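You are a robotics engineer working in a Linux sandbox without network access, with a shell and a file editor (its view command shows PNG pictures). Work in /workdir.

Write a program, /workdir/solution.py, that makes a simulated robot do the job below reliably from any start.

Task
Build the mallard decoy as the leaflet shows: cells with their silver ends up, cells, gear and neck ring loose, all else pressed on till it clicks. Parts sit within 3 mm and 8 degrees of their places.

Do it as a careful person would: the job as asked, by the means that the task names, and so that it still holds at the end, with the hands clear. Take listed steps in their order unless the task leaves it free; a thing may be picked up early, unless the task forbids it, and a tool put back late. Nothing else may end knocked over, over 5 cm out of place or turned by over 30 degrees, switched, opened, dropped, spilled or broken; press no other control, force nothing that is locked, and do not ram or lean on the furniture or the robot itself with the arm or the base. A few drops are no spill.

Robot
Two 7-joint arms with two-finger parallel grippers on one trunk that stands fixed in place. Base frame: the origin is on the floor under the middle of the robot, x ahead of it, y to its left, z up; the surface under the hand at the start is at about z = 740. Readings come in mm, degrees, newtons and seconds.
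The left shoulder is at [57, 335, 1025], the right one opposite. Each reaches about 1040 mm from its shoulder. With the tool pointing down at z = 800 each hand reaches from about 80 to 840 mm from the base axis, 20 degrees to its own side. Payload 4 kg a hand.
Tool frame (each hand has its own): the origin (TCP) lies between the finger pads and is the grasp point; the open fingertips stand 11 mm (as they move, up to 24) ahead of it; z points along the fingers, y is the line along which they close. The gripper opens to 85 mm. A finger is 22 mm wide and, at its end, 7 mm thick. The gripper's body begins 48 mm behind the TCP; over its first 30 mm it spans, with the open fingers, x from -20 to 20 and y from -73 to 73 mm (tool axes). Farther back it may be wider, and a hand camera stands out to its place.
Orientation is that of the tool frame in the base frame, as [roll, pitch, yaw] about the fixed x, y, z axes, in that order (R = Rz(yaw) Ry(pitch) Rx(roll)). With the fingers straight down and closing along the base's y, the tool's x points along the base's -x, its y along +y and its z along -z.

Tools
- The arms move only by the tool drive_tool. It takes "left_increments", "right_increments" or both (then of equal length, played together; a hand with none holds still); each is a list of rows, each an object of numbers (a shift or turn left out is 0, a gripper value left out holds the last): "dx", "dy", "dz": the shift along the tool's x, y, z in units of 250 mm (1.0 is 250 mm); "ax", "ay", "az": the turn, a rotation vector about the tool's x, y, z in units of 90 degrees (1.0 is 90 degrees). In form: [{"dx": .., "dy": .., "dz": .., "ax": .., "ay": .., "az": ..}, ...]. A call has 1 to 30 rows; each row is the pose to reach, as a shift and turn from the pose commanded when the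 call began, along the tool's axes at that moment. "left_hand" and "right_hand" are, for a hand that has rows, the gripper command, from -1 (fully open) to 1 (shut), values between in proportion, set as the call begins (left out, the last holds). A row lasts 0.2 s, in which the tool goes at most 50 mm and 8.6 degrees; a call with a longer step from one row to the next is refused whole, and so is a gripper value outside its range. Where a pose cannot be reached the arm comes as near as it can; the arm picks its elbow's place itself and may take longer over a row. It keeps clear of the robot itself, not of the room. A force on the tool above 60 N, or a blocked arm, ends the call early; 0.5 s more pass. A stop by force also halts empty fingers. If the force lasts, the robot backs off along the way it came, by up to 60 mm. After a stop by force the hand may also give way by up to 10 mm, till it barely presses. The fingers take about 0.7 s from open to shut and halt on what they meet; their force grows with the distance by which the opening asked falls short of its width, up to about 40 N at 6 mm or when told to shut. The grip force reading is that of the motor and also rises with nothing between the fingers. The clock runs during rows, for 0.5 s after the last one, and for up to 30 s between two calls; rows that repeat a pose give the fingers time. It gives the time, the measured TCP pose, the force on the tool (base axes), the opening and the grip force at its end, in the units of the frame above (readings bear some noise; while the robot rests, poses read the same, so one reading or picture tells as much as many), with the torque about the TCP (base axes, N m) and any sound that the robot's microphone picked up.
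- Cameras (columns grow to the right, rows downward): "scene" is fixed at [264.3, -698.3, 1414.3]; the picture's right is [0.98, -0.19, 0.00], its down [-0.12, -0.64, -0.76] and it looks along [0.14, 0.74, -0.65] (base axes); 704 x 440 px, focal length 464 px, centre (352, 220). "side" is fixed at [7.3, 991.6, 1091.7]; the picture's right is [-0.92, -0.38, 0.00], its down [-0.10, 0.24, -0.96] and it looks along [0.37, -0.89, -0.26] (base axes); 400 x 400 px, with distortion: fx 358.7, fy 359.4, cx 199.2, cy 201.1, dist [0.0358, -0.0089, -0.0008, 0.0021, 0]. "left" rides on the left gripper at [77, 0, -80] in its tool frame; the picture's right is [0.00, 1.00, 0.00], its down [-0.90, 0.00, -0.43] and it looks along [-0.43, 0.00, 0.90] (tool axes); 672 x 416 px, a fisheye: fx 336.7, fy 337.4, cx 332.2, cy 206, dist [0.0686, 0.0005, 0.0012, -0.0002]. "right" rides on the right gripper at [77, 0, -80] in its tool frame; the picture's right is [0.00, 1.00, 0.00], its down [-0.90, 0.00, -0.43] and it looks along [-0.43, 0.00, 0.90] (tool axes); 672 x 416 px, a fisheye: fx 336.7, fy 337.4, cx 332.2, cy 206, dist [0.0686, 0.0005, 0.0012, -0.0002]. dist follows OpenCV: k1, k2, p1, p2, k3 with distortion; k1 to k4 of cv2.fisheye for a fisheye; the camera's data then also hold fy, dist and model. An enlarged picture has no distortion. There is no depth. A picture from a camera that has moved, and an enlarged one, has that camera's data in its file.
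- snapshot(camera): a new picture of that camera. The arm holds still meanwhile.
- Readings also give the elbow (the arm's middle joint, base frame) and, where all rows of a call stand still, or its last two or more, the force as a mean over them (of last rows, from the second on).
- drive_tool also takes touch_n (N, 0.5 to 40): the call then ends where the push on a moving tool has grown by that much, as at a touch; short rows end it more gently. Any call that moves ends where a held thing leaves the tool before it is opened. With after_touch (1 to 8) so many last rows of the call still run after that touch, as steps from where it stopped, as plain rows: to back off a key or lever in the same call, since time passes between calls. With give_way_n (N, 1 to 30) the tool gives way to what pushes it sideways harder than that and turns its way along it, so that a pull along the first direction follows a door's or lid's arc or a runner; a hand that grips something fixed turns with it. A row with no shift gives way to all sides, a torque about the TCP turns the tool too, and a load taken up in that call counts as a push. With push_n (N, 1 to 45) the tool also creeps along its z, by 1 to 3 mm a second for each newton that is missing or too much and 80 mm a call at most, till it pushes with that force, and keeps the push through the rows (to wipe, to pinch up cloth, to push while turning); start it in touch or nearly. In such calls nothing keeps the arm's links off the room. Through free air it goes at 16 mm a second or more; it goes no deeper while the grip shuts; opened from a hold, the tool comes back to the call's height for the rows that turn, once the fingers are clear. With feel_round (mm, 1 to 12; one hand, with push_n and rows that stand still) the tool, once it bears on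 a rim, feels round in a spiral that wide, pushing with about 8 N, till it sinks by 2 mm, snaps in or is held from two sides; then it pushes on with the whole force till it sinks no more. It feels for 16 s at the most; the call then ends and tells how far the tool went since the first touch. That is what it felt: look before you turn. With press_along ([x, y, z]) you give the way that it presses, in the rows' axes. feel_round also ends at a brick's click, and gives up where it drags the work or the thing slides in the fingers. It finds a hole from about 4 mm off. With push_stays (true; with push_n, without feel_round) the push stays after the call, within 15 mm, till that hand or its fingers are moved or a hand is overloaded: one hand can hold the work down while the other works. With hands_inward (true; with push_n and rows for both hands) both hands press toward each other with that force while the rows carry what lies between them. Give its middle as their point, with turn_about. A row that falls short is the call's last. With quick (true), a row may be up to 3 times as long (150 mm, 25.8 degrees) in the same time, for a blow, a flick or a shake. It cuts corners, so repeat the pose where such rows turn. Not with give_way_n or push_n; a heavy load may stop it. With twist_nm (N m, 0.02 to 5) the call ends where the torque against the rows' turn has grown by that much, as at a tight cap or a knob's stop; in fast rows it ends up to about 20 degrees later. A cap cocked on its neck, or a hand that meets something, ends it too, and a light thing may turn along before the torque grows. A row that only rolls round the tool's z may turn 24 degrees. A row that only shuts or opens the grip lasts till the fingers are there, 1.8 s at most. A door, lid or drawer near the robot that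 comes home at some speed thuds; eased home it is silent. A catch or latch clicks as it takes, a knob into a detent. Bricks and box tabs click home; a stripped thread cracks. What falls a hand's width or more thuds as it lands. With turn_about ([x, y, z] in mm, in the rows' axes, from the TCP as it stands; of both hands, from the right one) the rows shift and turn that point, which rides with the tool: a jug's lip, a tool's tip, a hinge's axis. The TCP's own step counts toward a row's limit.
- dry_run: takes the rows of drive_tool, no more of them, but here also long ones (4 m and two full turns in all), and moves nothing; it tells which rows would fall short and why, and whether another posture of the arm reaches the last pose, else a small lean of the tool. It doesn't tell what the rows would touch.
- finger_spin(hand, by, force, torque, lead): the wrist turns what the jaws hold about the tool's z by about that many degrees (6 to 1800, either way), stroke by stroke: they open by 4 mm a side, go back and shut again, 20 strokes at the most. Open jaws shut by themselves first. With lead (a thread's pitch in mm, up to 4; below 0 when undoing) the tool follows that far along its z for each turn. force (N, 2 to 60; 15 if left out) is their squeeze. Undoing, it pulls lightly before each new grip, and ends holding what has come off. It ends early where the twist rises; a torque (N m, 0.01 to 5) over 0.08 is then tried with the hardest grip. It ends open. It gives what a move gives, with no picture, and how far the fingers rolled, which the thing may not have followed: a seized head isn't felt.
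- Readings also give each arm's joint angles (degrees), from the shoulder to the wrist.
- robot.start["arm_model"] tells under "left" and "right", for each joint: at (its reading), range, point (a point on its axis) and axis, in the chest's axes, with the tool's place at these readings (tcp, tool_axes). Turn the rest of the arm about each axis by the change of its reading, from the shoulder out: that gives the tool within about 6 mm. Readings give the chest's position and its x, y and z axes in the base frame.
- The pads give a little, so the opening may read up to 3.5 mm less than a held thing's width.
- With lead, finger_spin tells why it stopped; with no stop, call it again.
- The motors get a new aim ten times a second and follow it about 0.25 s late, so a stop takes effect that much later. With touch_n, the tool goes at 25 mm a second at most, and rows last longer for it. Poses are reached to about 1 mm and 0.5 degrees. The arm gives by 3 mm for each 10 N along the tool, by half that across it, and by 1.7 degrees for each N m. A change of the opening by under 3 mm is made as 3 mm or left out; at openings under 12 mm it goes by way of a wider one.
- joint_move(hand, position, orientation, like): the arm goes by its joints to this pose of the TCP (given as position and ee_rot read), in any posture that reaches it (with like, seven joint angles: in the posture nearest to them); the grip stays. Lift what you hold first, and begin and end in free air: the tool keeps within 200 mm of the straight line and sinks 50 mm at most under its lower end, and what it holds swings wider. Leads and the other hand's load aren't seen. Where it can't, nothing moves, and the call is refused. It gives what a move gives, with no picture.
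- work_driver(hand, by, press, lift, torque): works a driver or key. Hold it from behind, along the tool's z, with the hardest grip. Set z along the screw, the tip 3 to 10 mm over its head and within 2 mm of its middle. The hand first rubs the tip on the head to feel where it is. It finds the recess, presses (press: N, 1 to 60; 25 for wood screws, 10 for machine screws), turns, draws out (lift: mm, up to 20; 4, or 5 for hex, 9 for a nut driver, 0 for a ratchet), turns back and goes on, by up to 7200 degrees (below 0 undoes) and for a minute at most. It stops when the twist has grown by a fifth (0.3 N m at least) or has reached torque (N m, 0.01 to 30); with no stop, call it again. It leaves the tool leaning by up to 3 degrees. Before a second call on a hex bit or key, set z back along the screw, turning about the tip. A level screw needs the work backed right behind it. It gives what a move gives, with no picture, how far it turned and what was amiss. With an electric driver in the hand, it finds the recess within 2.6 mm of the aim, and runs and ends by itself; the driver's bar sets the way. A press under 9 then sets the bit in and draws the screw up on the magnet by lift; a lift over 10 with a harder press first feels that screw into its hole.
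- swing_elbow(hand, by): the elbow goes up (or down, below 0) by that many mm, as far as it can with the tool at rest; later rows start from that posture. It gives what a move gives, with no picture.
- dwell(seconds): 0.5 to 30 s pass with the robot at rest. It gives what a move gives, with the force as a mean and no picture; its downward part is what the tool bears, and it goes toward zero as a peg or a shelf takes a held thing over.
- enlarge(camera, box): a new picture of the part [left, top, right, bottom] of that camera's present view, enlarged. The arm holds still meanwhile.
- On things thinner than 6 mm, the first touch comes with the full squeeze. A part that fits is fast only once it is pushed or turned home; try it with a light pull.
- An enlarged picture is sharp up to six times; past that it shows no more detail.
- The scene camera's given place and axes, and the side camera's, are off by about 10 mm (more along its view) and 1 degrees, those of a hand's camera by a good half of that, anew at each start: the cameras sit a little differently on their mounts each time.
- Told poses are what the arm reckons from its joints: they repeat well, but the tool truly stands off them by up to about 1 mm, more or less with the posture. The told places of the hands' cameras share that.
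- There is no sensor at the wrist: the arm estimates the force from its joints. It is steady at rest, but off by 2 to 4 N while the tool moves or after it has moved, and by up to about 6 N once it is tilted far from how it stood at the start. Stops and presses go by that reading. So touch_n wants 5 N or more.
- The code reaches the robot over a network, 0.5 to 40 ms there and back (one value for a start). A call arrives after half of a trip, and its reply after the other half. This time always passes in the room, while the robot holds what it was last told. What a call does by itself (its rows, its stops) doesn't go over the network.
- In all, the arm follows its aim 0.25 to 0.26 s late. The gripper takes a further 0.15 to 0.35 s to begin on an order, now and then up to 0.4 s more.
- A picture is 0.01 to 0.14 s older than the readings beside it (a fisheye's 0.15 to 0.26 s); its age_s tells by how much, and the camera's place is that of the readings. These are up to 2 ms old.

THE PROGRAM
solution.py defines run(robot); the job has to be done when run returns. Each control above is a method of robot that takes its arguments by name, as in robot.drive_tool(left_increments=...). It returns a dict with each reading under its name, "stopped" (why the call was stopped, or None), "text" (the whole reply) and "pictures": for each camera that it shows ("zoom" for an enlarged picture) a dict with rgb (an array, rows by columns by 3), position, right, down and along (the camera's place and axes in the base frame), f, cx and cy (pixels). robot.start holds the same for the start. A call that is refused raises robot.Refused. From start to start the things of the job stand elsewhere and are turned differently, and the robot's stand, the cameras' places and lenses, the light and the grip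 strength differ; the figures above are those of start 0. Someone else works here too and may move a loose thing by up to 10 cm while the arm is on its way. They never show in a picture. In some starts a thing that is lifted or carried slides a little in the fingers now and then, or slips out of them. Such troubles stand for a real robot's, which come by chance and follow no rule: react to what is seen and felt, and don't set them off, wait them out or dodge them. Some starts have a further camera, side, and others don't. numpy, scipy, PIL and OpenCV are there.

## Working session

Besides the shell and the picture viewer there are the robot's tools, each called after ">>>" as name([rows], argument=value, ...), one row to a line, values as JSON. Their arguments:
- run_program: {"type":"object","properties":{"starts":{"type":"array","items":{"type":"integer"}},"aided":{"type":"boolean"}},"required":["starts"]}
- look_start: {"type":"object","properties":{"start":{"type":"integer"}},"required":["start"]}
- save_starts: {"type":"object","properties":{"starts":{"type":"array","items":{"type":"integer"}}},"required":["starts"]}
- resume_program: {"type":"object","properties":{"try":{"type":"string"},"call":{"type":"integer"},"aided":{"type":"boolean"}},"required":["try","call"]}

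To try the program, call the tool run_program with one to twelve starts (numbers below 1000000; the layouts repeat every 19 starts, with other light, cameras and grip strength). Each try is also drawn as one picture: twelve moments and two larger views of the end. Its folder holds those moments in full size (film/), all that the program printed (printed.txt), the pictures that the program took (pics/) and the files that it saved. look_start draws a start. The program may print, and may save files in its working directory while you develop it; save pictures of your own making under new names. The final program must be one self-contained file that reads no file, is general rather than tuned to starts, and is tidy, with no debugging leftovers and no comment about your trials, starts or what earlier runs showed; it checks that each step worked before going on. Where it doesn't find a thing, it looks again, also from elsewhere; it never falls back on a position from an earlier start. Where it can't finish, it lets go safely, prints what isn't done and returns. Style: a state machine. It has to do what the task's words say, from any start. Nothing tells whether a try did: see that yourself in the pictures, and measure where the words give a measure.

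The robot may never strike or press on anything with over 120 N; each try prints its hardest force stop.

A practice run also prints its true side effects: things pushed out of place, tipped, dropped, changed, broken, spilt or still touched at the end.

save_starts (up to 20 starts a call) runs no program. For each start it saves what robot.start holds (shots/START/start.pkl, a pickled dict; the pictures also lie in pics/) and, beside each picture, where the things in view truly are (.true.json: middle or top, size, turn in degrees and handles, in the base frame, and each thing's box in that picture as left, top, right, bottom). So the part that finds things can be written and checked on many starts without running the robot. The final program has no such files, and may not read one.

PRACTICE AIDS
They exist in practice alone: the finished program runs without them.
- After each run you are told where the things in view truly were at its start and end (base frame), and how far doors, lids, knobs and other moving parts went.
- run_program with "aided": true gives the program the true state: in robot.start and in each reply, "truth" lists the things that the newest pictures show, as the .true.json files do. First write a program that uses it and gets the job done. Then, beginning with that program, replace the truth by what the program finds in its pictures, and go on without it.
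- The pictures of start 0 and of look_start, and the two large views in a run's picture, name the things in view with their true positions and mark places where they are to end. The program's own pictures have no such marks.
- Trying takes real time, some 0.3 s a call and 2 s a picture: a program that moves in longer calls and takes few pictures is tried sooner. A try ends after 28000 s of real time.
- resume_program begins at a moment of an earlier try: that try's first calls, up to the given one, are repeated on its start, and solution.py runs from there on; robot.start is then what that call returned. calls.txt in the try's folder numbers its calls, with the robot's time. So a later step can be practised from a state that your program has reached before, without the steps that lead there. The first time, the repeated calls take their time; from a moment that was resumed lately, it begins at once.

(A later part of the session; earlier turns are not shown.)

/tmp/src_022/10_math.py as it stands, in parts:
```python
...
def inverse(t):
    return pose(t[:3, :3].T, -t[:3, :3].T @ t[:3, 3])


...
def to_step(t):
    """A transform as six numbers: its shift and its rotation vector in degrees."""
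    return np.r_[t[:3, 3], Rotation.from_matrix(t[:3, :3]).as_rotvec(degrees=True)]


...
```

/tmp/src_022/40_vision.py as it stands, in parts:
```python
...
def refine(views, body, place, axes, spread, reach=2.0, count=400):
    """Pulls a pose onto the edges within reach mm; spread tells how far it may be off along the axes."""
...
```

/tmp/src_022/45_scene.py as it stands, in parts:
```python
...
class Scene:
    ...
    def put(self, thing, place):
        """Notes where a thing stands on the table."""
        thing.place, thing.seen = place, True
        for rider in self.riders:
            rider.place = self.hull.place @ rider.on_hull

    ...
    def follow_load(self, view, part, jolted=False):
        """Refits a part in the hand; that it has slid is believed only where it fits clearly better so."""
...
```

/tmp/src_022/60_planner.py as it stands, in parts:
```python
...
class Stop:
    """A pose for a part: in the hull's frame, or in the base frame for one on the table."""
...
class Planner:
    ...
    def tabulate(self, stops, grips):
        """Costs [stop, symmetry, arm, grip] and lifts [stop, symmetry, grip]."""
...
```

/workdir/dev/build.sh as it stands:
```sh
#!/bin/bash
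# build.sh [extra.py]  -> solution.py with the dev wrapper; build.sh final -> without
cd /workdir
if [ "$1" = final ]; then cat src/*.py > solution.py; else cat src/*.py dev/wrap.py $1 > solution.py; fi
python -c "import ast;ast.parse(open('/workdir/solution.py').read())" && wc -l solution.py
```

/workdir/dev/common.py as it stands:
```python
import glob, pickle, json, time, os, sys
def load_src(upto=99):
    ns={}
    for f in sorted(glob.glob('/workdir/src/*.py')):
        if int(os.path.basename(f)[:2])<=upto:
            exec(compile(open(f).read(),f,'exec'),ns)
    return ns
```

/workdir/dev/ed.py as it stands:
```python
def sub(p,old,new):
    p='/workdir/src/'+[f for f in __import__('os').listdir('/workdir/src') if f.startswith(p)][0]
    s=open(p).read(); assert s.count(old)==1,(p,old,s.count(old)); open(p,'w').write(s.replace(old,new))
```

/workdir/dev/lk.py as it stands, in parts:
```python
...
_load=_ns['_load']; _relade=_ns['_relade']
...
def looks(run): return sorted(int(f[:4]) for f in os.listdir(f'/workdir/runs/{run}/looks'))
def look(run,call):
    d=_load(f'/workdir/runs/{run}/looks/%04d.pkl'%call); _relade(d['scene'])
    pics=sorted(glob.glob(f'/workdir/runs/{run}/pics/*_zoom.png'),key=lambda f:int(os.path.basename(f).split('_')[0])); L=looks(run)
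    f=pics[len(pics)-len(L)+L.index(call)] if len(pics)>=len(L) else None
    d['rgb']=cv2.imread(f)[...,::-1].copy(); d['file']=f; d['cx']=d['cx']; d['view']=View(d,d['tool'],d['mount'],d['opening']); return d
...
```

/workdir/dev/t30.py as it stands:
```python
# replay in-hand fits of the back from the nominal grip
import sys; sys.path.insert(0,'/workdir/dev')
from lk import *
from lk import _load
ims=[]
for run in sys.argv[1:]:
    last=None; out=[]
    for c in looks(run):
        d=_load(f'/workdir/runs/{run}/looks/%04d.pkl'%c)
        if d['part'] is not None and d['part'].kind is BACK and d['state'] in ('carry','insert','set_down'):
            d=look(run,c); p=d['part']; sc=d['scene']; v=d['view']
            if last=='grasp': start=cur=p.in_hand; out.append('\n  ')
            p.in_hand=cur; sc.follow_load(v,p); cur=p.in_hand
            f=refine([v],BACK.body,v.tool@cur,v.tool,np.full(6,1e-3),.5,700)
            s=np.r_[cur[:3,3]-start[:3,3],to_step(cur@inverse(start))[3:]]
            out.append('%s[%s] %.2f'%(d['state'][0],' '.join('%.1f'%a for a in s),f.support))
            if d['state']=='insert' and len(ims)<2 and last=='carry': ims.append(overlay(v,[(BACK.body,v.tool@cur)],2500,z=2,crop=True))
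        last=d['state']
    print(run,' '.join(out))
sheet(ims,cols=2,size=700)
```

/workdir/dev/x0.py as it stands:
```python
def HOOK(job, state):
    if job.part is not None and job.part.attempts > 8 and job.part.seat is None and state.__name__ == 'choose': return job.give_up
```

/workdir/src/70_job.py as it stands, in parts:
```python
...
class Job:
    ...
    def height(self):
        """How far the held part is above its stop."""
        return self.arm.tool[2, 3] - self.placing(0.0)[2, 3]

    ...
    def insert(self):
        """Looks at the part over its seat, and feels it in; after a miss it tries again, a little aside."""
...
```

```bash
cd /workdir && awk '/^[A-Z_]+ /{on=($2=="neck")} on' runs/022_start39/log.txt | cut -c1-190 | head -64
```

```text
APPROACH neck ring call 429 clock 647 real 833 cpu 82 right w37 lean 0
   430 d r n16  [ 440.  -512.9  894.2] F [-1.   0.4  0.4] w 46.4  
   432 look r99 [ 428.15 -491.55  764.54]
     follow neck ring True [ 1.86 -0.55  1.2  -0.    0.   -0.31] 0.63/1.00/290
     follow tail False [0. 0. 0. 0. 0. 0.] 0.91/0.49/137
GRASP neck ring call 432 clock 652 real 837 cpu 83 
   433 d r n2  [ 430.8 -492.7  841.2] F [-0.3 -0.2  0.1] w 46.4  
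   434 d r n13 T [ 430.  -491.8  779.6] F [0.3 0.3 0.8] w 46.4  
   436 look r44 [ 430.01 -492.1   765.73]
     follow neck ring True [-0.76  0.57 -0.16 -0.02 -0.01  1.19] 0.74/1.00/275
   437 d r n3 T [ 429.5 -491.8  765.4] F [-0.4  0.8  1.6] w 46.4  
   438 d r n1  [ 429.5 -491.7  765.4] F [-0.3  0.6  1.8] w 35.6  
   439 d r n4  [ 429.7 -491.6  791.3] F [ 0.1  0.7 -0.5] w 35.6  
CARRY neck ring call 439 clock 662 real 845 cpu 83 
   440 d r n24  [ 500.1 -254.6  919.7] F [-0.7  0.2  0.3] w 35.6  
   441 d r n10  [ 446.5 -119.2  994.9] F [-0.2 -0.2  0.3] w 35.6  
   443 look r150 [ 429.38 -137.35  864.86]
     follow hull True [ 1.33  0.35 -0.09  0.    0.    0.25] 0.86/0.71/1096
     follow head True [ 2.43  0.63  0.03 -0.    0.01  0.53] 0.77/1.00/352
     follow_load neck ring True [-2.05 -0.27 -0.78  0.04 -0.12  0.  ] 0.75/0.80/217 0.78/0.80/216 0.78/0.80/217 0.75/0.80/216
INSERT neck ring call 443 clock 671 real 857 cpu 83 lift 0.0
   444 d r n24  [ 418.2 -169.7  916.2] F [-0.6 -0.5 -0.4] w 35.6  
   445 d r n15  [ 429.8 -136.3  913.9] F [-0.3  0.2 -0.1] w 35.6  
   446 d r n4 T [ 429.7 -136.   896.3] F [0.3 0.6 1.1] w 35.6  
     felt: height 32.0 off [0.3  0.04]
   448 look r59 [ 431.03 -136.66  864.76]
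     follow_load neck ring True [ 0.87 -0.04 -9.52  0.    0.65  0.01] 0.33/0.80/217 0.34/0.80/216 0.82/0.80/216 0.79/0.80/216
     follow_hull hull True [-0.58  0.09 -0.08 -0.    0.01  0.03] 0.84/0.10/181
CHOOSE neck ring call 448 clock 683 real 870 cpu 84 
CARRY neck ring call 448 clock 683 real 870 cpu 84 
SET_DOWN neck ring call 448 clock 683 real 870 cpu 84 lift 0.0
   449 d r n10  [ 428.7 -490.3  842.5] F [-0.6  0.6  0.8] w 35.2  
   450 d r n13 T [ 429.1 -490.1  780.5] F [ 0.1  0.8 -0.7] w 35.2  
     felt: height 25.4 off [0.13 0.39]
   452 look r49 [ 429.36 -491.17  771.02]
     follow_load neck ring True [-0.36 -0.02 -2.91 -0.02 -0.36 -0.02] 0.30/0.77/206 0.76/0.76/206 0.76/0.77/206 0.75/0.77/206
   453 d r n4  [ 428.7 -490.6  764.2] F [-0.5  0.9  0.1] w 35.2  
   454 d r n5 T [ 428.9 -490.6  763.9] F [0.1 0.9 1.3] w 35.2 stopped in row 3 (right hand): the force on the tool changed by as much as was asked; the  
     felt: height 11.7 off [ 0.03 -0.35]
   455 d r n2  [ 429.1 -490.4  791.6] F [-0.5  0.1 -0.6] w 35.2  
CHOOSE neck ring call 455 clock 694 real 882 cpu 84 
CARRY neck ring call 455 clock 694 real 882 cpu 85 
SET_DOWN neck ring call 455 clock 694 real 883 cpu 85 lift 0.0
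   456 d r n2  [ 428.8 -490.4  842.8] F [ 0.   0.4 -1.1] w 35.2  
   457 d r n14 T [ 428.8 -490.3  776.7] F [ 0.7 -1.   1.8] w 35.2  
     felt: height 24.5 off [-0.07 -0.05]
   459 look r49 [ 429.21 -491.56  770.12]
     follow_load neck ring True [ 0.06  0.02 -0.06 -0.    0.02 -0.  ] 0.77/0.76/206 0.77/0.76/205 0.77/0.77/206 0.64/0.77/208
   460 d r n3  [ 429.2 -490.   763.8] F [0.6 0.5 1.2] w 35.2  
   461 d r n5 T [ 429.2 -490.1  763.8] F [0.3 0.7 0.9] w 35.2 stopped in row 3 (right hand): the force on the tool changed by as much as was asked; the  
     felt: height 11.7 off [0.32 0.21]
   462 d r n2  [ 428.5 -489.9  791.8] F [0.7 0.1 0.4] w 35.2  
CHOOSE neck ring call 462 clock 703 real 892 cpu 85 
CARRY neck ring call 462 clock 703 real 892 cpu 85 
SET_DOWN neck ring call 462 clock 703 real 892 cpu 86 lift 0.0
   463 d r n2  [ 429.1 -490.5  842.5] F [ 0.5 -0.1  0. ] w 35.2  
   464 d r n14 T [ 429.1 -490.3  776.8] F [-0.2  0.   0. ] w 35.2  
     felt: height 24.7 off [0.22 0.01]
   466 look r49 [ 429.49 -491.51  770.28]
     follow_load neck ring True [ 0.04 -0.01 -0.05  0.    0.02 -0.  ] 0.77/0.76/206 0.77/0.76/205 0.78/0.77/206 0.62/0.76/209
   467 d r n3  [ 429.3 -490.1  763.9] F [-0.2  0.8  1.5] w 35.2  
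   468 d r n5 T [ 429.5 -489.9  763.6] F [-0.6  0.8  2.2] w 35.2 stopped in row 3 (right hand): the force on the tool changed by as much as was asked; the  
     felt: height 11.5 off [0.6  0.43]
   469 d r n2  [ 428.7 -490.1  792.2] F [-0.6  1.7 -0.3] w 35.2  
```

```bash
cd /workdir && awk '/^[A-Z_]+ /{on=($2=="head")} on' runs/022_start46/log.txt | cut -c1-190 | tail -52; grep -i -A3 "head" runs/022_start46/*.txt | grep -v log.txt | head -20
```

```text
   408 d l n9  [393.9 -54.4 996.1] F [ 0.8  0.4 -0.3] w 42.4  
   410 look r150 [373.91 -53.68 865.21]
     follow hull True [ 0.83  0.29 -0.09  0.01  0.01  0.64] 0.77/0.49/906
     follow left wing True [ 0.22 -1.1  -0.47 -0.    0.   -0.63] 0.78/0.80/532
     follow drilled block True [ 1.4  -0.28  1.07  0.   -0.    0.01] 0.82/0.58/346
     follow_load head True [-0.4   0.25 -0.13 -0.03 -0.02  0.02] 0.55/0.85/231 0.57/0.85/231 0.57/0.85/232 0.57/0.85/231
INSERT head call 410 clock 640 real 818 cpu 76 lift 0.0
   411 d l n2  [371.7 -54.4 939.4] F [0.5 1.5 1.3] w 42.4  
   412 d l n4 T [372.2 -54.4 922.8] F [0.1 1.8 2.2] w 42.4  
     felt: height 22.8 off [ 0.19 -0.04]
   414 look r88 [374.73 -54.65 865.13]
     follow_load head True [0.07 0.1  0.02 0.01 0.05 0.01] 0.51/0.85/232 0.52/0.85/233 0.52/0.84/230 0.51/0.85/230
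     follow_hull hull True [ 0.14 -0.08 -0.07 -0.    0.   -0.05] 0.77/0.16/357
   415 d l n2  [372.2 -54.4 918.4] F [0.4 0.5 2. ] w 42.4  
   416 d l n10 T [372.3 -54.7 909. ] F [0.4 0.6 2.5] w 42.4 stopped in row 8 (left hand): the force on the tool changed by as much as was asked; the c 
     felt: height 9.1 off [ 0.17 -0.46]
   417 d l n2  [372.3 -54.7 908.8] F [-0.9  2.2  9.6] w 42.4  
   418 d l n2  [371.9 -54.5 905.3] F [-0.9  2.2 10.4] w 42.4  
   419 d l n2  [371.9 -54.3 904.5] F [-1.8  2.3 15.8] w 42.4  
   420 d l n2  [371.9 -54.2 903.8] F [-2.   3.4 21.1] w 42.4  
   421 d l n2  [371.6 -53.8 902.6] F [-2.2  3.7 25.7] w 42.4  
   422 d l n2  [371.6 -53.8 902.5] F [-1.8  4.5 30.3] w 42.4  
   423 d l n3  [371.8 -54.1 902.6] F [0.4 1.5 2. ] w 42.4  
     pressed None height 2.7
RELEASE head call 423 clock 654 real 844 cpu 76 
   424 d l n1  [371.7 -54.1 902.5] F [0.2 1.4 1.8] w 52.1  
   425 d l n5  [372.2 -54.5 940.8] F [ 0.1 -0.5 -0.2] w 52.1  
CHECK head call 425 clock 656 real 846 cpu 76 
   426 d l n2  [ 376.3  -54.7 1012.6] F [ 0.5  0.4 -0.1] w 52.1  
   428 look r128 [356.53 -54.23 882.12]
     follow_rider head True [ 0.4  -0.12  3.21  0.03 -0.63 -5.3 ] 0.74/1.00/290 0.75/1.00/290 0.75/1.00/293 0.75/1.00/292
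PRESS head call 428 clock 659 real 849 cpu 76 
   429 d l n23  [372.3 -54.4 962.6] F [-0.2  2.2  1.1] w 0.0  
   430 d l n2 T [372.2 -54.6 952.4] F [-1.   1.5  1.9] w 0.0  
   431 d l n7 T [372.7 -54.6 942.3] F [-0.9  0.4  2.6] w 0.0 stopped in row 7 (left hand): the force on the tool changed by as much as was asked; the c 
   432 d l n2  [372.7 -54.6 942.3] F [-1.8  1.7  8.7] w 0.0  
   433 d l n2  [372.6 -54.7 942.3] F [-2.3  1.2 14.9] w 0.0  
   434 d l n2  [371.8 -55.4 942. ] F [-2.4  1.9 20.8] w 0.0  
   435 d l n2  [371.8 -55.8 940.1] F [-3.2  1.7 23.4] w 0.0  
   436 d l n2  [371.5 -55.3 938.2] F [-3.9  2.6 27.4] w 0.0  ['heard: snap']
   437 d l n3  [372.3 -53.7 938.2] F [-1.5 -0.3  2.3] w 0.0  
     pressed None 
   438 d l n2  [372.8 -53.5 961. ] F [-0.3  0.6 -1.5] w 0.0  
CHECK head call 438 clock 674 real 871 cpu 77 
   439 d l n2  [ 336.3  -52.1 1015.2] F [-1.   3.  -2.3] w 0.0  
   441 look r128 [356.6  -52.42 885.52]
     follow hull True [ 0.1   0.06 -0.13  0.01  0.   -0.04] 0.85/0.71/891
     follow left wing True [ 0.31  0.88 -0.36  0.01 -0.    0.08] 0.79/0.82/547
     follow_rider head True [ 0.31  0.09 -2.17 -0.19 -0.96 -5.35] 0.71/0.83/227 0.71/0.83/227 0.71/0.84/229 0.72/0.84/227
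CHOOSE head call 441 clock 676 real 874 cpu 77 
   442 d l n24  [ 392.1  484.5 1088. ] F [ 1.8 -0.1  0.8] w 0.0  
   443 d l n1  [ 379.2  499.8 1090.6] F [0.6 0.4 1. ] w 0.0  
--
--
--
--
--
--
--
--
--
--
--
--
--
--
--
```

```bash
cd /workdir && awk '/^[A-Z_]+ /{on=($2=="head")} on' runs/022_start46/log.txt | cut -c1-170 | head -56 | grep -E "^[A-Z]|head|look| n1 "; for r in runs/021_start* runs/022_start*; do echo $r $(grep "follow_load head" $r/log.txt | tail -1 | sed 's/.*\]//' | cut -c1-15) $(grep "follow_rider head" $r/log.txt | tail -1 | cut -c28-75) $(grep "APPROACH head" $r/log.txt | tail -1 | sed 's/.*cpu [0-9]*//'); done
```

```text
APPROACH head call 359 clock 556 real 738 cpu 69 right w36 lean 28
   362 look r128 [ 299.94 -274.71  772.73]
     follow head True [-0.14 -0.9  -0.26 -0.    0.01  0.19] 0.80/1.00/341
GRASP head call 362 clock 560 real 741 cpu 70 
   366 look r73 [ 299.8  -275.59  772.47]
     follow head True [-0.54 -0.03 -0.19 -0.01  0.01 -0.1 ] 0.71/0.84/294
   368 d r n1  [ 299.6 -276.2  772.8] F [ 0.6 -1.3  0.4] w 35.9  
CARRY head call 369 clock 570 real 749 cpu 70 
SET_DOWN head call 369 clock 570 real 749 cpu 70 lift 0.0
   373 look r78 [ 560.49 -269.66  782.94]
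     follow_load head True [-1.5   0.28  0.11 -0.27  1.41 -0.17] 0.47/0.58/206 0.61/0.61/216 0.63/0.58/202 0.54/0.59/206
   376 d r n1  [ 518.1 -264.3  771.9] F [ 1.4 -1.7 -1.4] w 64.8  
CHOOSE head call 377 clock 585 real 764 cpu 71 
APPROACH head call 377 clock 585 real 765 cpu 72 right w36 lean 26
   381 look r128 [ 534.63 -272.54  778.24]
     follow head True [-0.39  1.96 -0.75 -0.    0.    0.36] 0.88/1.00/291
GRASP head call 381 clock 593 real 772 cpu 72 
   385 look r73 [ 534.25 -270.51  777.5 ]
     follow head True [-0.06  0.13  0.07 -0.02  0.01 -0.41] 0.77/1.00/316
   387 d r n1  [ 534.3 -270.4  777.6] F [-0.2 -0.5  0.5] w 36.5  
CARRY head call 388 clock 602 real 780 cpu 72 
SET_DOWN head call 388 clock 602 real 780 cpu 73 lift 8.0
   392 look r78 [500.53 229.85 805.09]
     follow_load head True [ 1.06  0.14 -0.96  0.61 -0.84  1.7 ] 0.45/1.00/307 0.75/1.00/309 0.50/1.00/305 0.76/1.00/307
   395 d r n1  [492.2 205.4 759.7] F [ 1.6 -0.2 -0.3] w 64.0  
CHOOSE head call 396 clock 616 real 795 cpu 73 
runs/021_start26 0.66/0.95/260 [ 0.09 0. -0.51 0.08 -0.37 -0.39] 0.76/0.87 left w43 lean 0
runs/021_start28 0.67/0.90/247 [-0.1 0.1 0.39 -0.12 0.03 -0.02] 0.79/0.88 left w43 lean 0
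runs/021_start29 0.71/0.93/260 [-0.18 0.19 0.48 -0.3 -0.09 0.19] 0.77/0.89 left w43 lean 0
runs/021_start30 0.73/0.94/254 [ 0.28 0.13 -0.56 -0.15 0.11 0.08] 0.81/1.00 right w43 lean 0
runs/021_start31 0.75/0.93/240 [ 0.14 -0.18 0.14 0.13 1.57 0.4 ] 0.81/0.86 right w43 lean 0
runs/021_start32
runs/021_start33 0.69/0.94/257 [ 0.09 0.29 0.99 -0.28 -0.17 -0.05] 0.83/0.91 left w43 lean 0
runs/021_start34 0.73/0.95/256 [ 0.59 -0.23 -0.31 0.22 1.08 0.32] 0.73/0.84 right w43 lean 15
runs/021_start35 0.70/0.93/261 [ 0.41 0.45 -1.01 -0.75 0.18 0.14] 0.79/0.86 right w43 lean 0
runs/021_start36
runs/021_start37 0.73/0.95/259 [ 0.14 -0.3 -0.08 0.44 -0.12 -0.23] 0.80/0.88 left w43 lean 0
runs/021_start40 0.73/0.92/253 [ 0.26 0.24 -0.48 -0.27 0.13 0.22] 0.77/0.91 right w43 lean 0
runs/022_start38 0.68/0.95/259 [ 0.22 -0.26 0.1 0.17 0.2 0.24] 0.77/0.87 left w43 lean 0
runs/022_start39
runs/022_start41 0.69/0.92/252 [ 0.05 0.46 0.31 -0.31 1.29 0.05] 0.75/0.81 left w43 lean 0
runs/022_start42 0.71/0.94/258 [ 0.49 -0.23 0.03 0.55 0.88 0.73] 0.79/0.87 left w43 lean 0
runs/022_start43 0.74/0.89/244 [-0.02 0.01 0.11 -0.05 -0.19 -0.12] 0.78/0.88 left w43 lean 0
runs/022_start44 0.67/0.97/259 [-0.04 0.06 0.03 0.15 0. -0.02] 0.70/0.93 right w43 lean 30
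runs/022_start46 0.51/0.85/232 [ 0.31 0.09 -2.17 -0.19 -0.96 -5.35] 0.71/0.83 left w43 lean 0
runs/022_start49 0.69/0.91/246 [ 0.08 0. 0.14 0.01 -0.17 0.26] 0.78/0.88 right w43 lean 0
runs/022_start51 0.75/0.93/262 [ 0.11 -0.07 -0.48 0.02 -0.24 -0.43] 0.79/0.88 left w43 lean 0
runs/022_start52 0.68/0.91/247 [ 0. -0. 0.08 -0.06 -0.15 -0.21] 0.78/0.88 left w43 lean 0
runs/022_start55 0.64/0.96/260 [-0.03 0.38 -0.82 -0.41 0. -0.3 ] 0.71/1.00 left w43 lean 0
runs/022_start56 0.72/0.92/251 [ 0.1 -0.16 0.39 0.09 0.08 0. ] 0.79/0.88 left w43 lean 0
```

```bash
cd /workdir && awk '/^[A-Z_]+ /{on=($2=="head")} on' runs/022_start46/log.txt | cut -c1-170 | sed -n '56,76p'; python dev/crop.py 022_start46 head 399 403 410 414 428 441; cat dev/crop.py
```

```text
   397 d r n23  [ 379.2 -499.9 1090. ] F [ 0.6 -0.2 -1.4] w 64.0  
APPROACH head call 397 clock 622 real 800 cpu 73 left w43 lean 0
   398 d l n8  [495.6 239.  920.4] F [ 1.6  0.3 -0.8] w 52.1  
   400 look r128 [507.68 216.7  789.69]
     DETECT head True level [511.95 229.34 770.9 ] up [0. 0. 1.] in hull [ -18.84 -287.33   30.72] strays  cpu 1
     follow head True [11.53 -0.89 -1.15  0.    0.   -1.51] 0.05/1.00/264 0.83/1.00/268 0.83/1.00/268 0.83/1.00/268
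GRASP head call 400 clock 626 real 805 cpu 75 
   401 d l n2  [519.9 216.6 847.7] F [-2.5 -1.3  1.7] w 52.1  
   402 d l n4 T [519.4 216.3 831. ] F [-1.4 -0.1  2.1] w 52.1  
   404 look r73 [519.27 215.85 788.54]
     follow head True [ 0.5  -0.07  0.77  0.01  0.    0.19] 0.77/1.00/285
   405 d l n9 T [519.5 215.4 789.1] F [-0.1  1.4 -0.8] w 52.1  
   406 d l n1  [519.6 215.8 789.6] F [-0.2  1.5 -0.6] w 42.9  
   407 d l n4  [520.3 215.4 814.4] F [ 1.2  0.3 -0.5] w 42.9  
CARRY head call 407 clock 637 real 813 cpu 75 
   408 d l n9  [393.9 -54.4 996.1] F [ 0.8  0.4 -0.3] w 42.4  
   410 look r150 [373.91 -53.68 865.21]
     follow hull True [ 0.83  0.29 -0.09  0.01  0.01  0.64] 0.77/0.49/906
     follow left wing True [ 0.22 -1.1  -0.47 -0.    0.   -0.63] 0.78/0.80/532
     follow drilled block True [ 1.4  -0.28  1.07  0.   -0.    0.01] 0.82/0.58/346
     follow_load head True [-0.4   0.25 -0.13 -0.03 -0.02  0.02] 0.55/0.85/231 0.57/0.85/231 0.57/0.85/232 0.57/0.85/231
# crop.py RUN KIND call... : enlarged crops round the job's part (negative call = with outline)
import sys; sys.path.insert(0,'/workdir/dev')
from lk import *
run,name=sys.argv[1:3]; ims=[]
for c in sys.argv[3:]:
    d=look(run,abs(int(c))); v,sc=d['view'],d['scene']
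    part=d['part'] if d['part'] is not None and d['part'].kind.name==name else [p for p in sc.things if p.kind.name==name][0]
    p=part.place if part.in_hand is None else v.tool@part.in_hand
    sc.screen(v,part); c0=v.project(apply(p,part.kind.body.centre)); r=v.scale(apply(p,part.kind.body.centre))*(part.kind.body.radius+12)
    z=400/(2*r); M=np.array([[z,0,200-z*c0[0]],[0,z,200-z*c0[1]]]); im=cv2.warpAffine(v.rgb[...,::-1],M,(400,400),flags=cv2.INTER_CUBIC)
    if int(c)<0:
        for u,w in v.project(trace(v,sc.body(part.kind),p,300)[0])@M[:,:2].T+M[:,2]: cv2.circle(im,(int(round(u)),int(round(w))),0,(255,0,255),-1)
    cv2.putText(im,'%s %s'%(c,d['state']),(4,20),0,.6,(255,0,0),2); ims.append(im)
sheet(ims,cols=min(4,len(ims)),size=400)Traceback (most recent call last):
  File "/workdir/dev/crop.py", line 6, in <module>
    d=look(run,abs(int(c))); v,sc=d['view'],d['scene']
  File "/workdir/dev/lk.py", line 11, in look
    d=_load(f'/workdir/runs/{run}/looks/%04d.pkl'%call); _relade(d['scene'])
  File "wrap", line 27, in _load
FileNotFoundError: [Errno 2] No such file or directory: '/workdir/runs/022_start46/looks/0399.pkl'
```

```bash
cd /workdir && python dev/crop.py 022_start46 head -404 -410 -414 -428
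```

```text
(no output)
```

View /workdir/view/a.png

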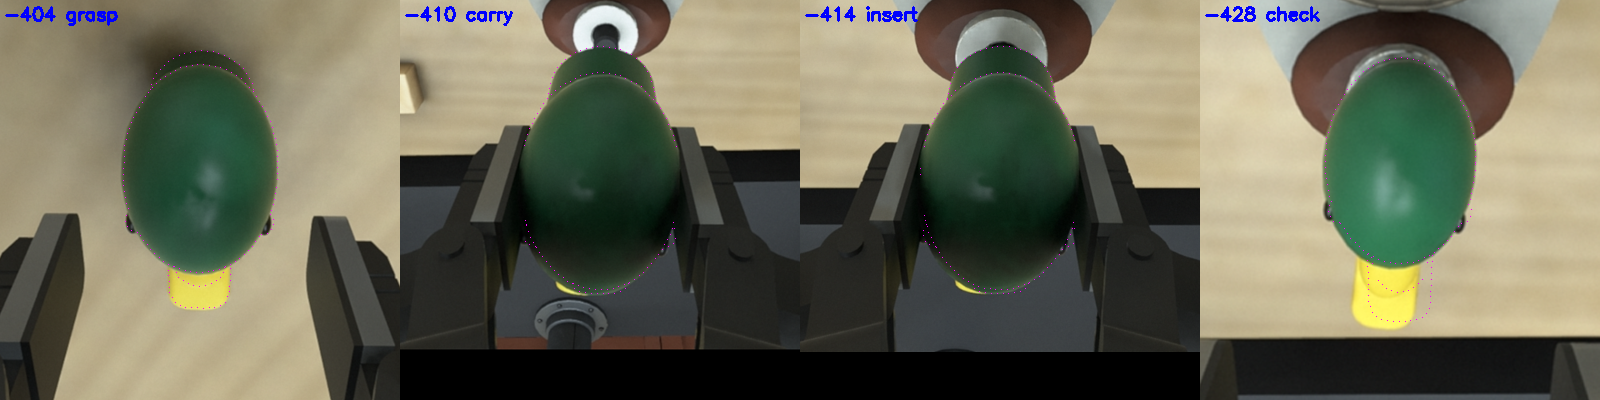

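```bash
cd /workdir && cat > dev/t31.py <<'E'
# replay in-hand fits: t31.py KIND "SLID" RUN...
import sys; sys.path.insert(0,'/workdir/dev')
from lk import *
from lk import _load
name=sys.argv[1]
if sys.argv[2]!='-': Scene.SLID=eval(sys.argv[2])
for run in sys.argv[3:]:
    run=os.path.basename(run); last=None; out=[]
    for c in looks(run):
        d=_load(f'/workdir/runs/{run}/looks/%04d.pkl'%c)
        if d['part'] is not None and name in d['part'].kind.name and d['state'] in ('carry','insert','set_down'):
            d=look(run,c); p=d['part']; sc=d['scene']; v=d['view']
            if last=='grasp': start=cur=p.in_hand; out.append('|')
            p.in_hand=cur; sc.follow_load(v,p); cur=p.in_hand
            f=refine([v],p.kind.body,v.tool@cur,v.tool,np.full(6,1e-3),.5,700)
            s=np.r_[cur[:3,3]-start[:3,3],to_step(cur@inverse(start))[3:]]
            out.append('%s[%s] %.2f'%(d['state'][0],' '.join('%.1f'%a for a in s),f.support))
        last=d['state']
    print(run[2:].replace('_start','.'),' '.join(out).split('|')[-1])
E
python dev/t31.py head "(2,.4,1.2,.6,3,3)" runs/022_start{46,38,41,42,43,44,49,51,52,55,56}
```

```text
2.46  c[0.2 0.3 -1.0 -0.3 1.5 3.9] 0.65 i[0.2 0.3 -1.1 -0.7 0.1 6.0] 0.68
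2.38  c[0.1 -0.3 0.1 0.0 -0.0 -0.1] 0.64 i[0.0 -0.4 0.1 0.0 -0.0 -0.1] 0.68
2.41  c[-0.2 -0.3 0.1 0.0 -0.0 0.0] 0.69 i[-0.1 -0.4 0.1 -0.0 0.0 -0.0] 0.69
2.42  c[-0.3 0.1 -0.2 -0.0 -0.0 -0.1] 0.60 i[-0.5 0.2 -0.2 -0.0 -0.0 -0.1] 0.71
2.43  c[-0.2 -0.6 -0.3 0.1 -0.1 0.0] 0.72 i[-0.0 -0.6 -0.5 0.1 -0.0 -0.0] 0.74
2.44  c[0.4 -0.1 -0.2 0.0 -1.0 0.3] 0.73 i[0.3 -0.1 -0.2 0.0 -1.0 0.3] 0.67
2.49  c[-0.3 -0.6 0.1 0.1 -0.0 -0.0] 0.66 i[-0.2 -0.7 0.0 0.1 -0.1 -0.0] 0.69
2.51  c[-0.0 0.3 -0.1 -0.0 -0.0 0.0] 0.72 i[0.1 0.3 -0.2 -0.0 -0.1 0.1] 0.75
2.52  c[-0.0 0.3 -0.1 -0.0 -0.1 0.0] 0.65 i[0.0 0.4 -0.2 -0.0 -0.2 0.0] 0.68
2.55  c[0.4 -0.3 0.1 0.0 0.0 -0.0] 0.63 i[0.4 -0.4 0.4 0.0 0.0 -0.0] 0.64
2.56  c[-0.4 0.4 -0.2 -0.1 -0.1 -0.0] 0.70 i[-0.3 0.5 -0.4 -0.1 -0.2 -0.0] 0.72
```

```bash
cd /workdir && python - <<'E'
import sys; sys.path.insert(0,'dev')
from ed import sub
sub('45',"SLID = (2.0, 0.4, 1.2, 0.6, 3.0, 0.6)","SLID = (2.0, 0.4, 2.0, 0.6, 3.0, 3.0)")
sub('45',"""                fit = slid
        if fit.support > self.KEPT:
            part.in_hand""","""                fit = refine([view], body, slid.place, view.tool, self.SLID, 0.8, 700)
        if fit.support > self.KEPT:
            part.in_hand""")
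E
python dev/t31.py head - runs/022_start46; python dev/t30.py 022_start38 022_start39 022_start51 | cut -c1-250
```

```text
2.46  c[0.1 0.3 -1.0 -0.4 1.4 6.3] 0.67 i[0.2 0.3 -1.0 -0.4 1.4 6.3] 0.63
022_start38 
   c[0.5 -0.2 7.8 0.0 0.8 -0.4] 0.70 i[0.5 -0.2 7.8 0.0 0.8 -0.3] 0.66 i[0.6 -0.2 7.9 0.1 0.8 -0.3] 0.65 i[0.5 -0.4 7.9 0.1 0.8 -0.3] 0.62 i[0.7 -0.7 7.9 0.2 0.9 -0.3] 0.63 i[0.8 -0.7 7.9 0.3 1.0 -0.2] 0.63 i[0.9 -0.7 7.9 0.3 1.0 -0.2] 0.64 s[0.8 -0.
   c[1.0 -0.1 5.3 -0.0 0.6 -0.4] 0.69 i[0.9 -0.1 5.4 0.0 0.6 -0.4] 0.64 i[0.9 -0.1 5.4 0.0 0.6 -0.3] 0.64 i[1.0 -0.2 5.4 0.0 0.6 -0.3] 0.63 i[1.1 -0.2 5.4 0.0 0.6 -0.3] 0.63 i[1.1 -0.2 5.4 0.0 0.7 -0.3] 0.64 i[1.3 -0.4 5.4 0.1 0.7 -0.3] 0.62 s[1.1 -0
   c[0.0 -0.0 -0.1 -0.0 -0.0 -0.0] 0.66 i[0.1 -0.2 -0.2 0.0 0.0 -0.1] 0.65
022_start39 
   c[-0.2 0.8 5.4 -0.3 0.7 -0.4] 0.65 i[-0.3 0.7 5.3 -0.3 0.7 -0.4] 0.57 i[-0.3 0.6 5.3 -0.2 0.6 -0.3] 0.58 i[-0.3 0.6 5.2 -0.2 0.6 -0.3] 0.58 i[-0.3 0.5 5.2 -0.2 0.6 -0.2] 0.57 i[-0.3 0.5 5.2 -0.1 0.6 -0.2] 0.58 i[0.7 0.3 10.4 0.1 1.1 0.0] 0.59 s[0.
   c[0.9 0.8 6.3 -0.3 1.1 -0.4] 0.66 i[0.8 0.7 6.2 -0.2 1.1 -0.4] 0.58
022_start51 
   c[0.6 -0.6 3.1 0.2 1.7 1.0] 0.68 i[-0.9 0.2 7.5 0.0 1.0 0.1] 0.67 i[-1.2 0.6 7.5 -0.1 0.9 0.1] 0.65
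```

```bash
cd /workdir && python - <<'E'
import sys; sys.path.insert(0,'dev')
from ed import sub
sub('60',"""        return Stop(self.part.place), np.eye(4), 0.0
""","""        origin = Stop(self.part.place)
        return origin, np.eye(4), self.tabulate([origin], held)[1][0, 0, 0]
""")
sub('70',"""        if self.height() > self.lift + 5.0:
            arm.move""","""        self.misses += 1
        if self.height() > self.lift + 5.0 * self.misses:
            arm.move""")
sub('70',"self.height() < kind.entry - 2.0 and not","self.height() < kind.entry - 2.0 + 0.7 * self.misses and not")
sub('35',"entry=24, early=8)","entry=24, early=15)")
E
awk '/^[A-Z_]+ /{on=($2=="right")} on' runs/022_start41/log.txt | cut -c1-170 | grep -E "^[A-Z]|follow|look|felt|pressed"; awk '/^[A-Z_]+ /{on=($2=="motor")} on' runs/022_start43/log.txt | cut -c1-190 | head -42 | tail -32
```

```text
APPROACH right wing call 526 clock 814 real 1106 cpu 122 right w24 lean 0
   529 look r150 [ 590.67 -236.64  768.77]
     follow right wing True [ 0.39  0.78  0.83 -0.   -0.01  0.23] 0.80/1.00/629
     follow tin False [0. 0. 0. 0. 0. 0.] 0.00/0.00/0
GRASP right wing call 529 clock 818 real 1110 cpu 122 
   533 look r90 [ 591.05 -235.86  769.6 ]
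     follow right wing True [-0.23  0.91 -0.59 -0.01 -0.01  0.09] 0.80/0.64/360
CARRY right wing call 536 clock 827 real 1116 cpu 122 
   539 look r150 [403.5  -24.59 832.88]
     follow hull True [-0.04 -1.26  0.1   0.   -0.01  0.07] 0.77/0.59/526
     follow_load right wing True [-0.15 -0.01 -0.08 -0.01 -0.08 -0.02] 0.88/0.29/159 0.89/0.29/158 0.44/0.43/207 0.77/0.30/159
INSERT right wing call 539 clock 832 real 1122 cpu 123 lift 0.0
     felt: height 20.1 off [-0.07  0.07]
   543 look r117 [403.45 -25.95 832.97]
     follow_load right wing True [ 0.01 -0.01 -0.   -0.01 -0.05 -0.01] 0.84/0.29/159 0.85/0.29/159 0.43/0.46/223 0.84/0.29/159
     follow_hull hull False [0. 0. 0. 0. 0. 0.] 0.39/0.23/104
CHOOSE right wing call 543 clock 837 real 1127 cpu 123 
CARRY right wing call 543 clock 837 real 1127 cpu 123 
   546 look r150 [403.45 -25.95 832.97]
     follow hull True [-0.26  0.13  0.06  0.    0.    0.02] 0.80/0.59/526
     follow_load right wing True [-0.01 -0.01 -0.01 -0.01 -0.03 -0.01] 0.89/0.29/159 0.90/0.29/158 0.54/0.38/185 0.89/0.29/156
INSERT right wing call 546 clock 840 real 1131 cpu 124 lift 0.0
     felt: height 20.1 off [ 0.42 -0.  ]
   550 look r117 [403.19 -25.85 833.04]
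     follow_load right wing True [-0.   -0.02  0.01 -0.01 -0.01 -0.01] 0.86/0.29/159 0.86/0.29/160 0.38/0.45/221 0.62/0.36/194
     follow_hull hull False [0. 0. 0. 0. 0. 0.] 0.36/0.22/101
CHOOSE right wing call 550 clock 845 real 1136 cpu 124 
CARRY right wing call 550 clock 845 real 1137 cpu 124 
   553 look r150 [403.19 -25.85 833.04]
     follow hull True [ 0.09 -0.02 -0.08 -0.   -0.   -0.01] 0.80/0.59/526
     follow_load right wing True [ 0.58 -0.05  0.39 -0.07  2.91  0.04] 0.69/0.30/161 0.91/0.32/170 0.88/0.32/171 0.83/0.32/168
INSERT right wing call 553 clock 848 real 1140 cpu 125 lift 0.0
     felt: height 19.6 off [-0.06 -0.59]
   557 look r117 [403.29 -25.87 832.96]
     follow_load right wing True [-0.03 -0.02  0.02 -0.01  0.01 -0.  ] 0.87/0.32/169 0.88/0.32/170 0.85/0.32/170 0.75/0.32/169
     follow_hull hull True [ 1.2   0.66 -0.13  0.01  0.    0.35] 0.46/0.15/63
     felt: height 1.8 off [-0.38 -0.05]
     pressed None height 0.6
RELEASE right wing call 564 clock 862 real 1161 cpu 125 
CHECK right wing call 566 clock 865 real 1163 cpu 125 
   569 look r150 [341.1  -22.84 830.99]
     follow_rider right wing True [ 0.18 -0.1   3.05  0.32 -0.17 -0.09] 0.81/1.00/627 0.80/1.00/627 0.80/1.00/626 0.81/1.00/628
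CHOOSE right wing call 569 clock 867 real 1166 cpu 126 
FINISH right wing call 569 clock 867 real 1166 cpu 126 
     follow motor False [0. 0. 0. 0. 0. 0.] 0.04/1.00/233
CHOOSE motor call 234 clock 369 real 560 cpu 62 
   235 d l n22  [ 287.1  203.8 1040.2] F [ 1.  -0.6  0. ] w 34.8  
   237 look r240 [327.38 346.26 740.  ]
     follow drilled block True [ 0.48  1.09 -0.04  0.03 -0.01 -0.14] 0.76/1.00/605
   238 d l n7  [ 269.9  483.2 1040.1] F [ 1.2 -0.4  0.9] w 34.8  
   240 look r240 [327.38 346.26 740.  ]
     follow gear True [-0.55  0.33 -0.14  0.01  0.    0.28] 0.84/1.00/147
     follow drilled block True [-1.14  0.44  1.17  0.02  0.03  0.18] 0.68/1.00/616
   241 d l n10  [ 179.3  347.7 1040.4] F [ 0.2 -0.3 -0.4] w 34.8  
   243 look r240 [327.38 346.26 740.  ]
     follow gear True [-0.27 -0.74  0.17 -0.    0.   -0.78] 0.80/1.00/148
     follow back True [-0.85 -1.01  0.21 -0.   -0.   -0.5 ] 0.85/0.65/358
     follow drilled block True [ 0.12 -0.86 -0.62 -0.01  0.01  0.1 ] 0.69/1.00/621
     DETECT motor True level [339.8  276.8  753.02] up [-1. -0. -0.] in hull [320.33  32.78  13.45] strays 0.40/-36 0.40/-33 0.47/9 0.48/22 0.42/-21 0.46/7 0.47/3 0.44/-10 cpu 23
TOW motor call 243 clock 382 real 608 cpu 95 
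   244 d l n10  [ 380.3  501.  1089.9] F [-0.1 -1.7 -0.7] w 34.8  
   245 d r n24  [364.6 276.5 883.3] F [ 1.6  0.6 -0.2] w 0.0  
   247 look r108 [339.8  276.8  753.02]
     follow motor True [-1.71  0.35 -0.03  0.    0.   -0.87] 0.62/1.00/210
     follow drilled block True [ 1.02  0.69 -1.03  0.   -0.02 -0.08] 0.75/1.00/599
   248 d r n2  [339.6 276.7 843.5] F [-0.3  0.5  0.8] w 0.0  
   249 d r n9 T [340.2 276.4 801.1] F [0.5 0.5 0.8] w 0.0  
   250 d r n6 T [340.1 276.8 789.7] F [-0.4 -1.7  6.7] w 0.0  
   251 d r n10  [334.9 312.5 791.5] F [2.  0.4 7.4] w 0.0  
   252 d r n4  [333.5 311.5 811.8] F [ 0.6 -0.2  0.6] w 0.0  
CHOOSE motor call 252 clock 430 real 637 cpu 96 
   253 d r n24  [ 432.8 -467.8 1081.2] F [-0.5 -0.3  0.6] w 0.0  
   254 d r n2  [ 379.2 -499.7 1090.1] F [0.3 0.1 0.1] w 0.0  
   255 d l n9  [ 273.9  175.4 1040. ] F [-1.3 -0.4 -0.2] w 34.8  
   257 look r240 [332.39 311.59 740.  ]
     follow gear True [ 0.52  0.81  0.02  0.   -0.    0.22] 0.66/1.00/135
```

```bash
cd /workdir && grep -h -A12 "follow_hull hull False" runs/019*/log.txt runs/02*/log.txt | grep -E "follow_hull hull False|follow hull" | cut -c1-120; grep -h "follow_hull hull True" runs/021*/log.txt runs/022*/log.txt | sed 's/.*\] //' | awk -F/ '{print $1, $3}' | sort -n | head -12 | tr '\n' ';'; python dev/lk.py 022_start41 543 -543 557 -557
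```

```text
     follow_hull hull False [0. 0. 0. 0. 0. 0.] 0.39/0.23/104
     follow hull True [-0.26  0.13  0.06  0.    0.    0.02] 0.80/0.59/526
     follow_hull hull False [0. 0. 0. 0. 0. 0.] 0.36/0.22/101
     follow hull True [ 0.09 -0.02 -0.08 -0.   -0.   -0.01] 0.80/0.59/526
0.00 0;0.00 0;0.00 0;0.00 0;0.00 0;0.00 0;0.00 0;0.00 0;0.00 0;0.00 0;0.46 63;0.61 598;
```

View /workdir/view/a.png

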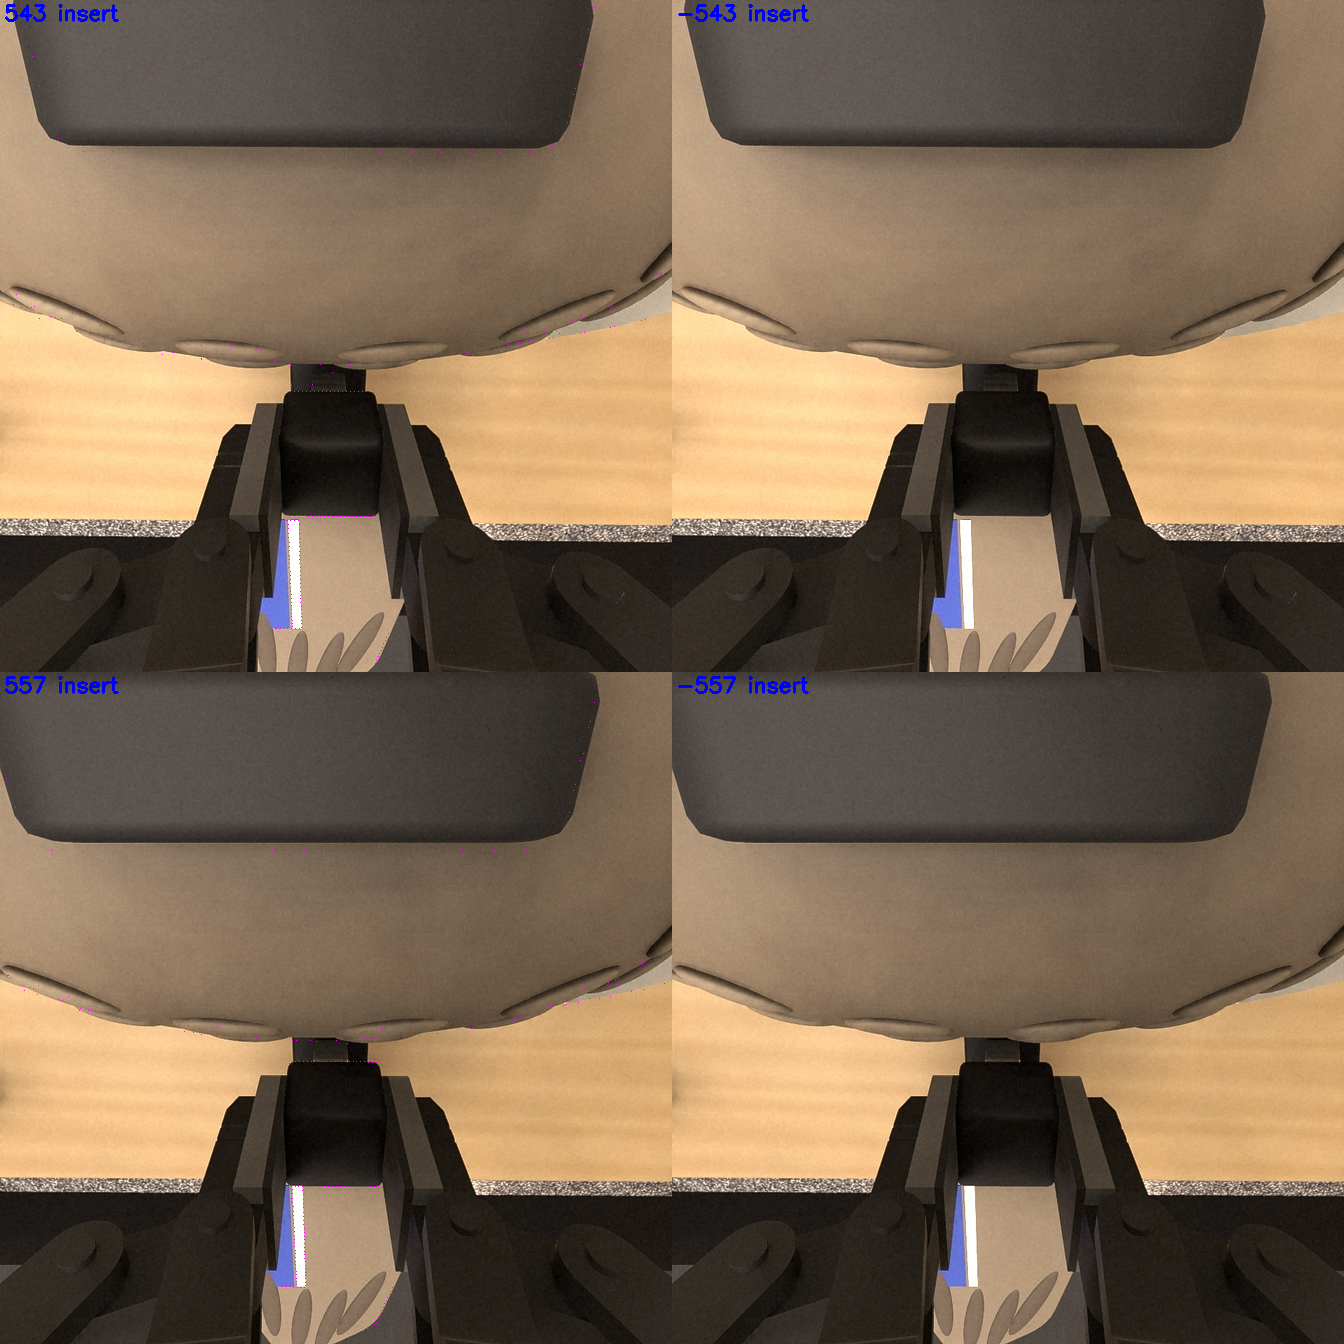

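```bash
cd /workdir && grep -h "follow_hull hull True" runs/021*/log.txt runs/022*/log.txt | sed 's/.*\] //' | awk -F/ '$3<150{print $3":"$1}' | sort -n | tr '\n' ' '; python - <<'E'
import sys; sys.path.insert(0,'dev')
from ed import sub
sub('45',"""        if fit.support > self.KEPT:
            self.put(self.hull, fit.place)
        return fit.support > self.KEPT or fit.length < 60.0
""","""        if fit.support > self.FOUND:
            self.put(self.hull, fit.place)
        return fit.evidence > -25.0
""")
E
echo; awk '/^[A-Z_]+ /{on=($2=="motor")} on' runs/022_start43/log.txt | cut -c1-190 | head -12; dev/sm.sh 022_start43 | grep -A1 motor
```

```text
0:0.00 0:0.00 0:0.00 0:0.00 0:0.00 0:0.00 0:0.00 0:0.00 0:0.00 0:0.00 56:0.66 63:0.46 71:0.62 82:0.66 93:0.78 109:0.77 116:0.74 124:0.71 135:0.75 138:0.65 147:0.78 148:0.69 
APPROACH motor call 227 clock 359 real 551 cpu 62 left w26 lean 60
   228 d l n12  [342.4 452.5 862.9] F [0.6 0.  0.5] w 34.8  
   230 look r108 [330.07 367.3  762.75]
     follow motor True [ 0.34 -0.46  0.21  0.    0.   -0.15] 0.70/1.00/226
     follow drilled block True [ 0.45  0.2   0.47 -0.08 -0.03 -0.06] 0.76/0.86/520
GRASP motor call 230 clock 364 real 555 cpu 62 
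   231 d l n4  [335.1 396.  841.1] F [ 0.9 -0.7  1.5] w 34.8  
   232 d l n13 T [334.7 395.7 779.6] F [ 1.5 -1.5  0.8] w 34.8  
   234 look r53 [330.53 366.82 762.97]
     DETECT motor False strays  cpu 0
     follow motor False [0. 0. 0. 0. 0. 0.] 0.04/1.00/233
CHOOSE motor call 234 clock 369 real 560 cpu 62 
motor@227: A(l26/60) G <none> | <level z13 up-0.0> TOW@243 | <level z13 up-0.0> A(r26/30) G C D h25.2 slid(12,12) !279in row 1 (right hand): the held thing left the tool; the commanded po h20.5 | C RECOVER@281 | <level z14 up0.0> A(r26/60) G C slid(3,0) I^4 h4.4 R K P snap@33N K |
gear@329: A(l33/0) G C I h0.9 p0.9 R K |
```

```bash
cd /workdir && time python dev/t16.py 022_start38 022_start39 022_start41 022_start44 022_start52 021_start32 2>&1 | cut -c1-200 | tail -20; dev/build.sh dev/x0.py; rm -rf /tmp/src_023; cp -r src /tmp/src_023; df -h /workdir | tail -1
```

```text
022_start38 motor 0 0 c17.1 ; receiver 0 0 c2.5  29s
022_start39 motor 0 0 c3.3 ; receiver 0 0 c2.4  20s
022_start41 motor 0 0 c0.8 ; receiver 0 0 c2.5  37s
022_start44 motor 0 0 c9.8 ; receiver 0 0 c0.2  19s
022_start52 cell MISSING; motor 1 0 c17.3 ; receiver 0 0 c2.1 ; gear MISSING; drilled block 2 0 c0.3  25s
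021_start32 motor 0 0 c14.2 ; receiver 0 0 c0.0  22s
2139 solution.py
/dev/vda        252G  4.5G   77G   6% /
real	2m35.367s
user	4m8.887s
sys	0m0.908s
```

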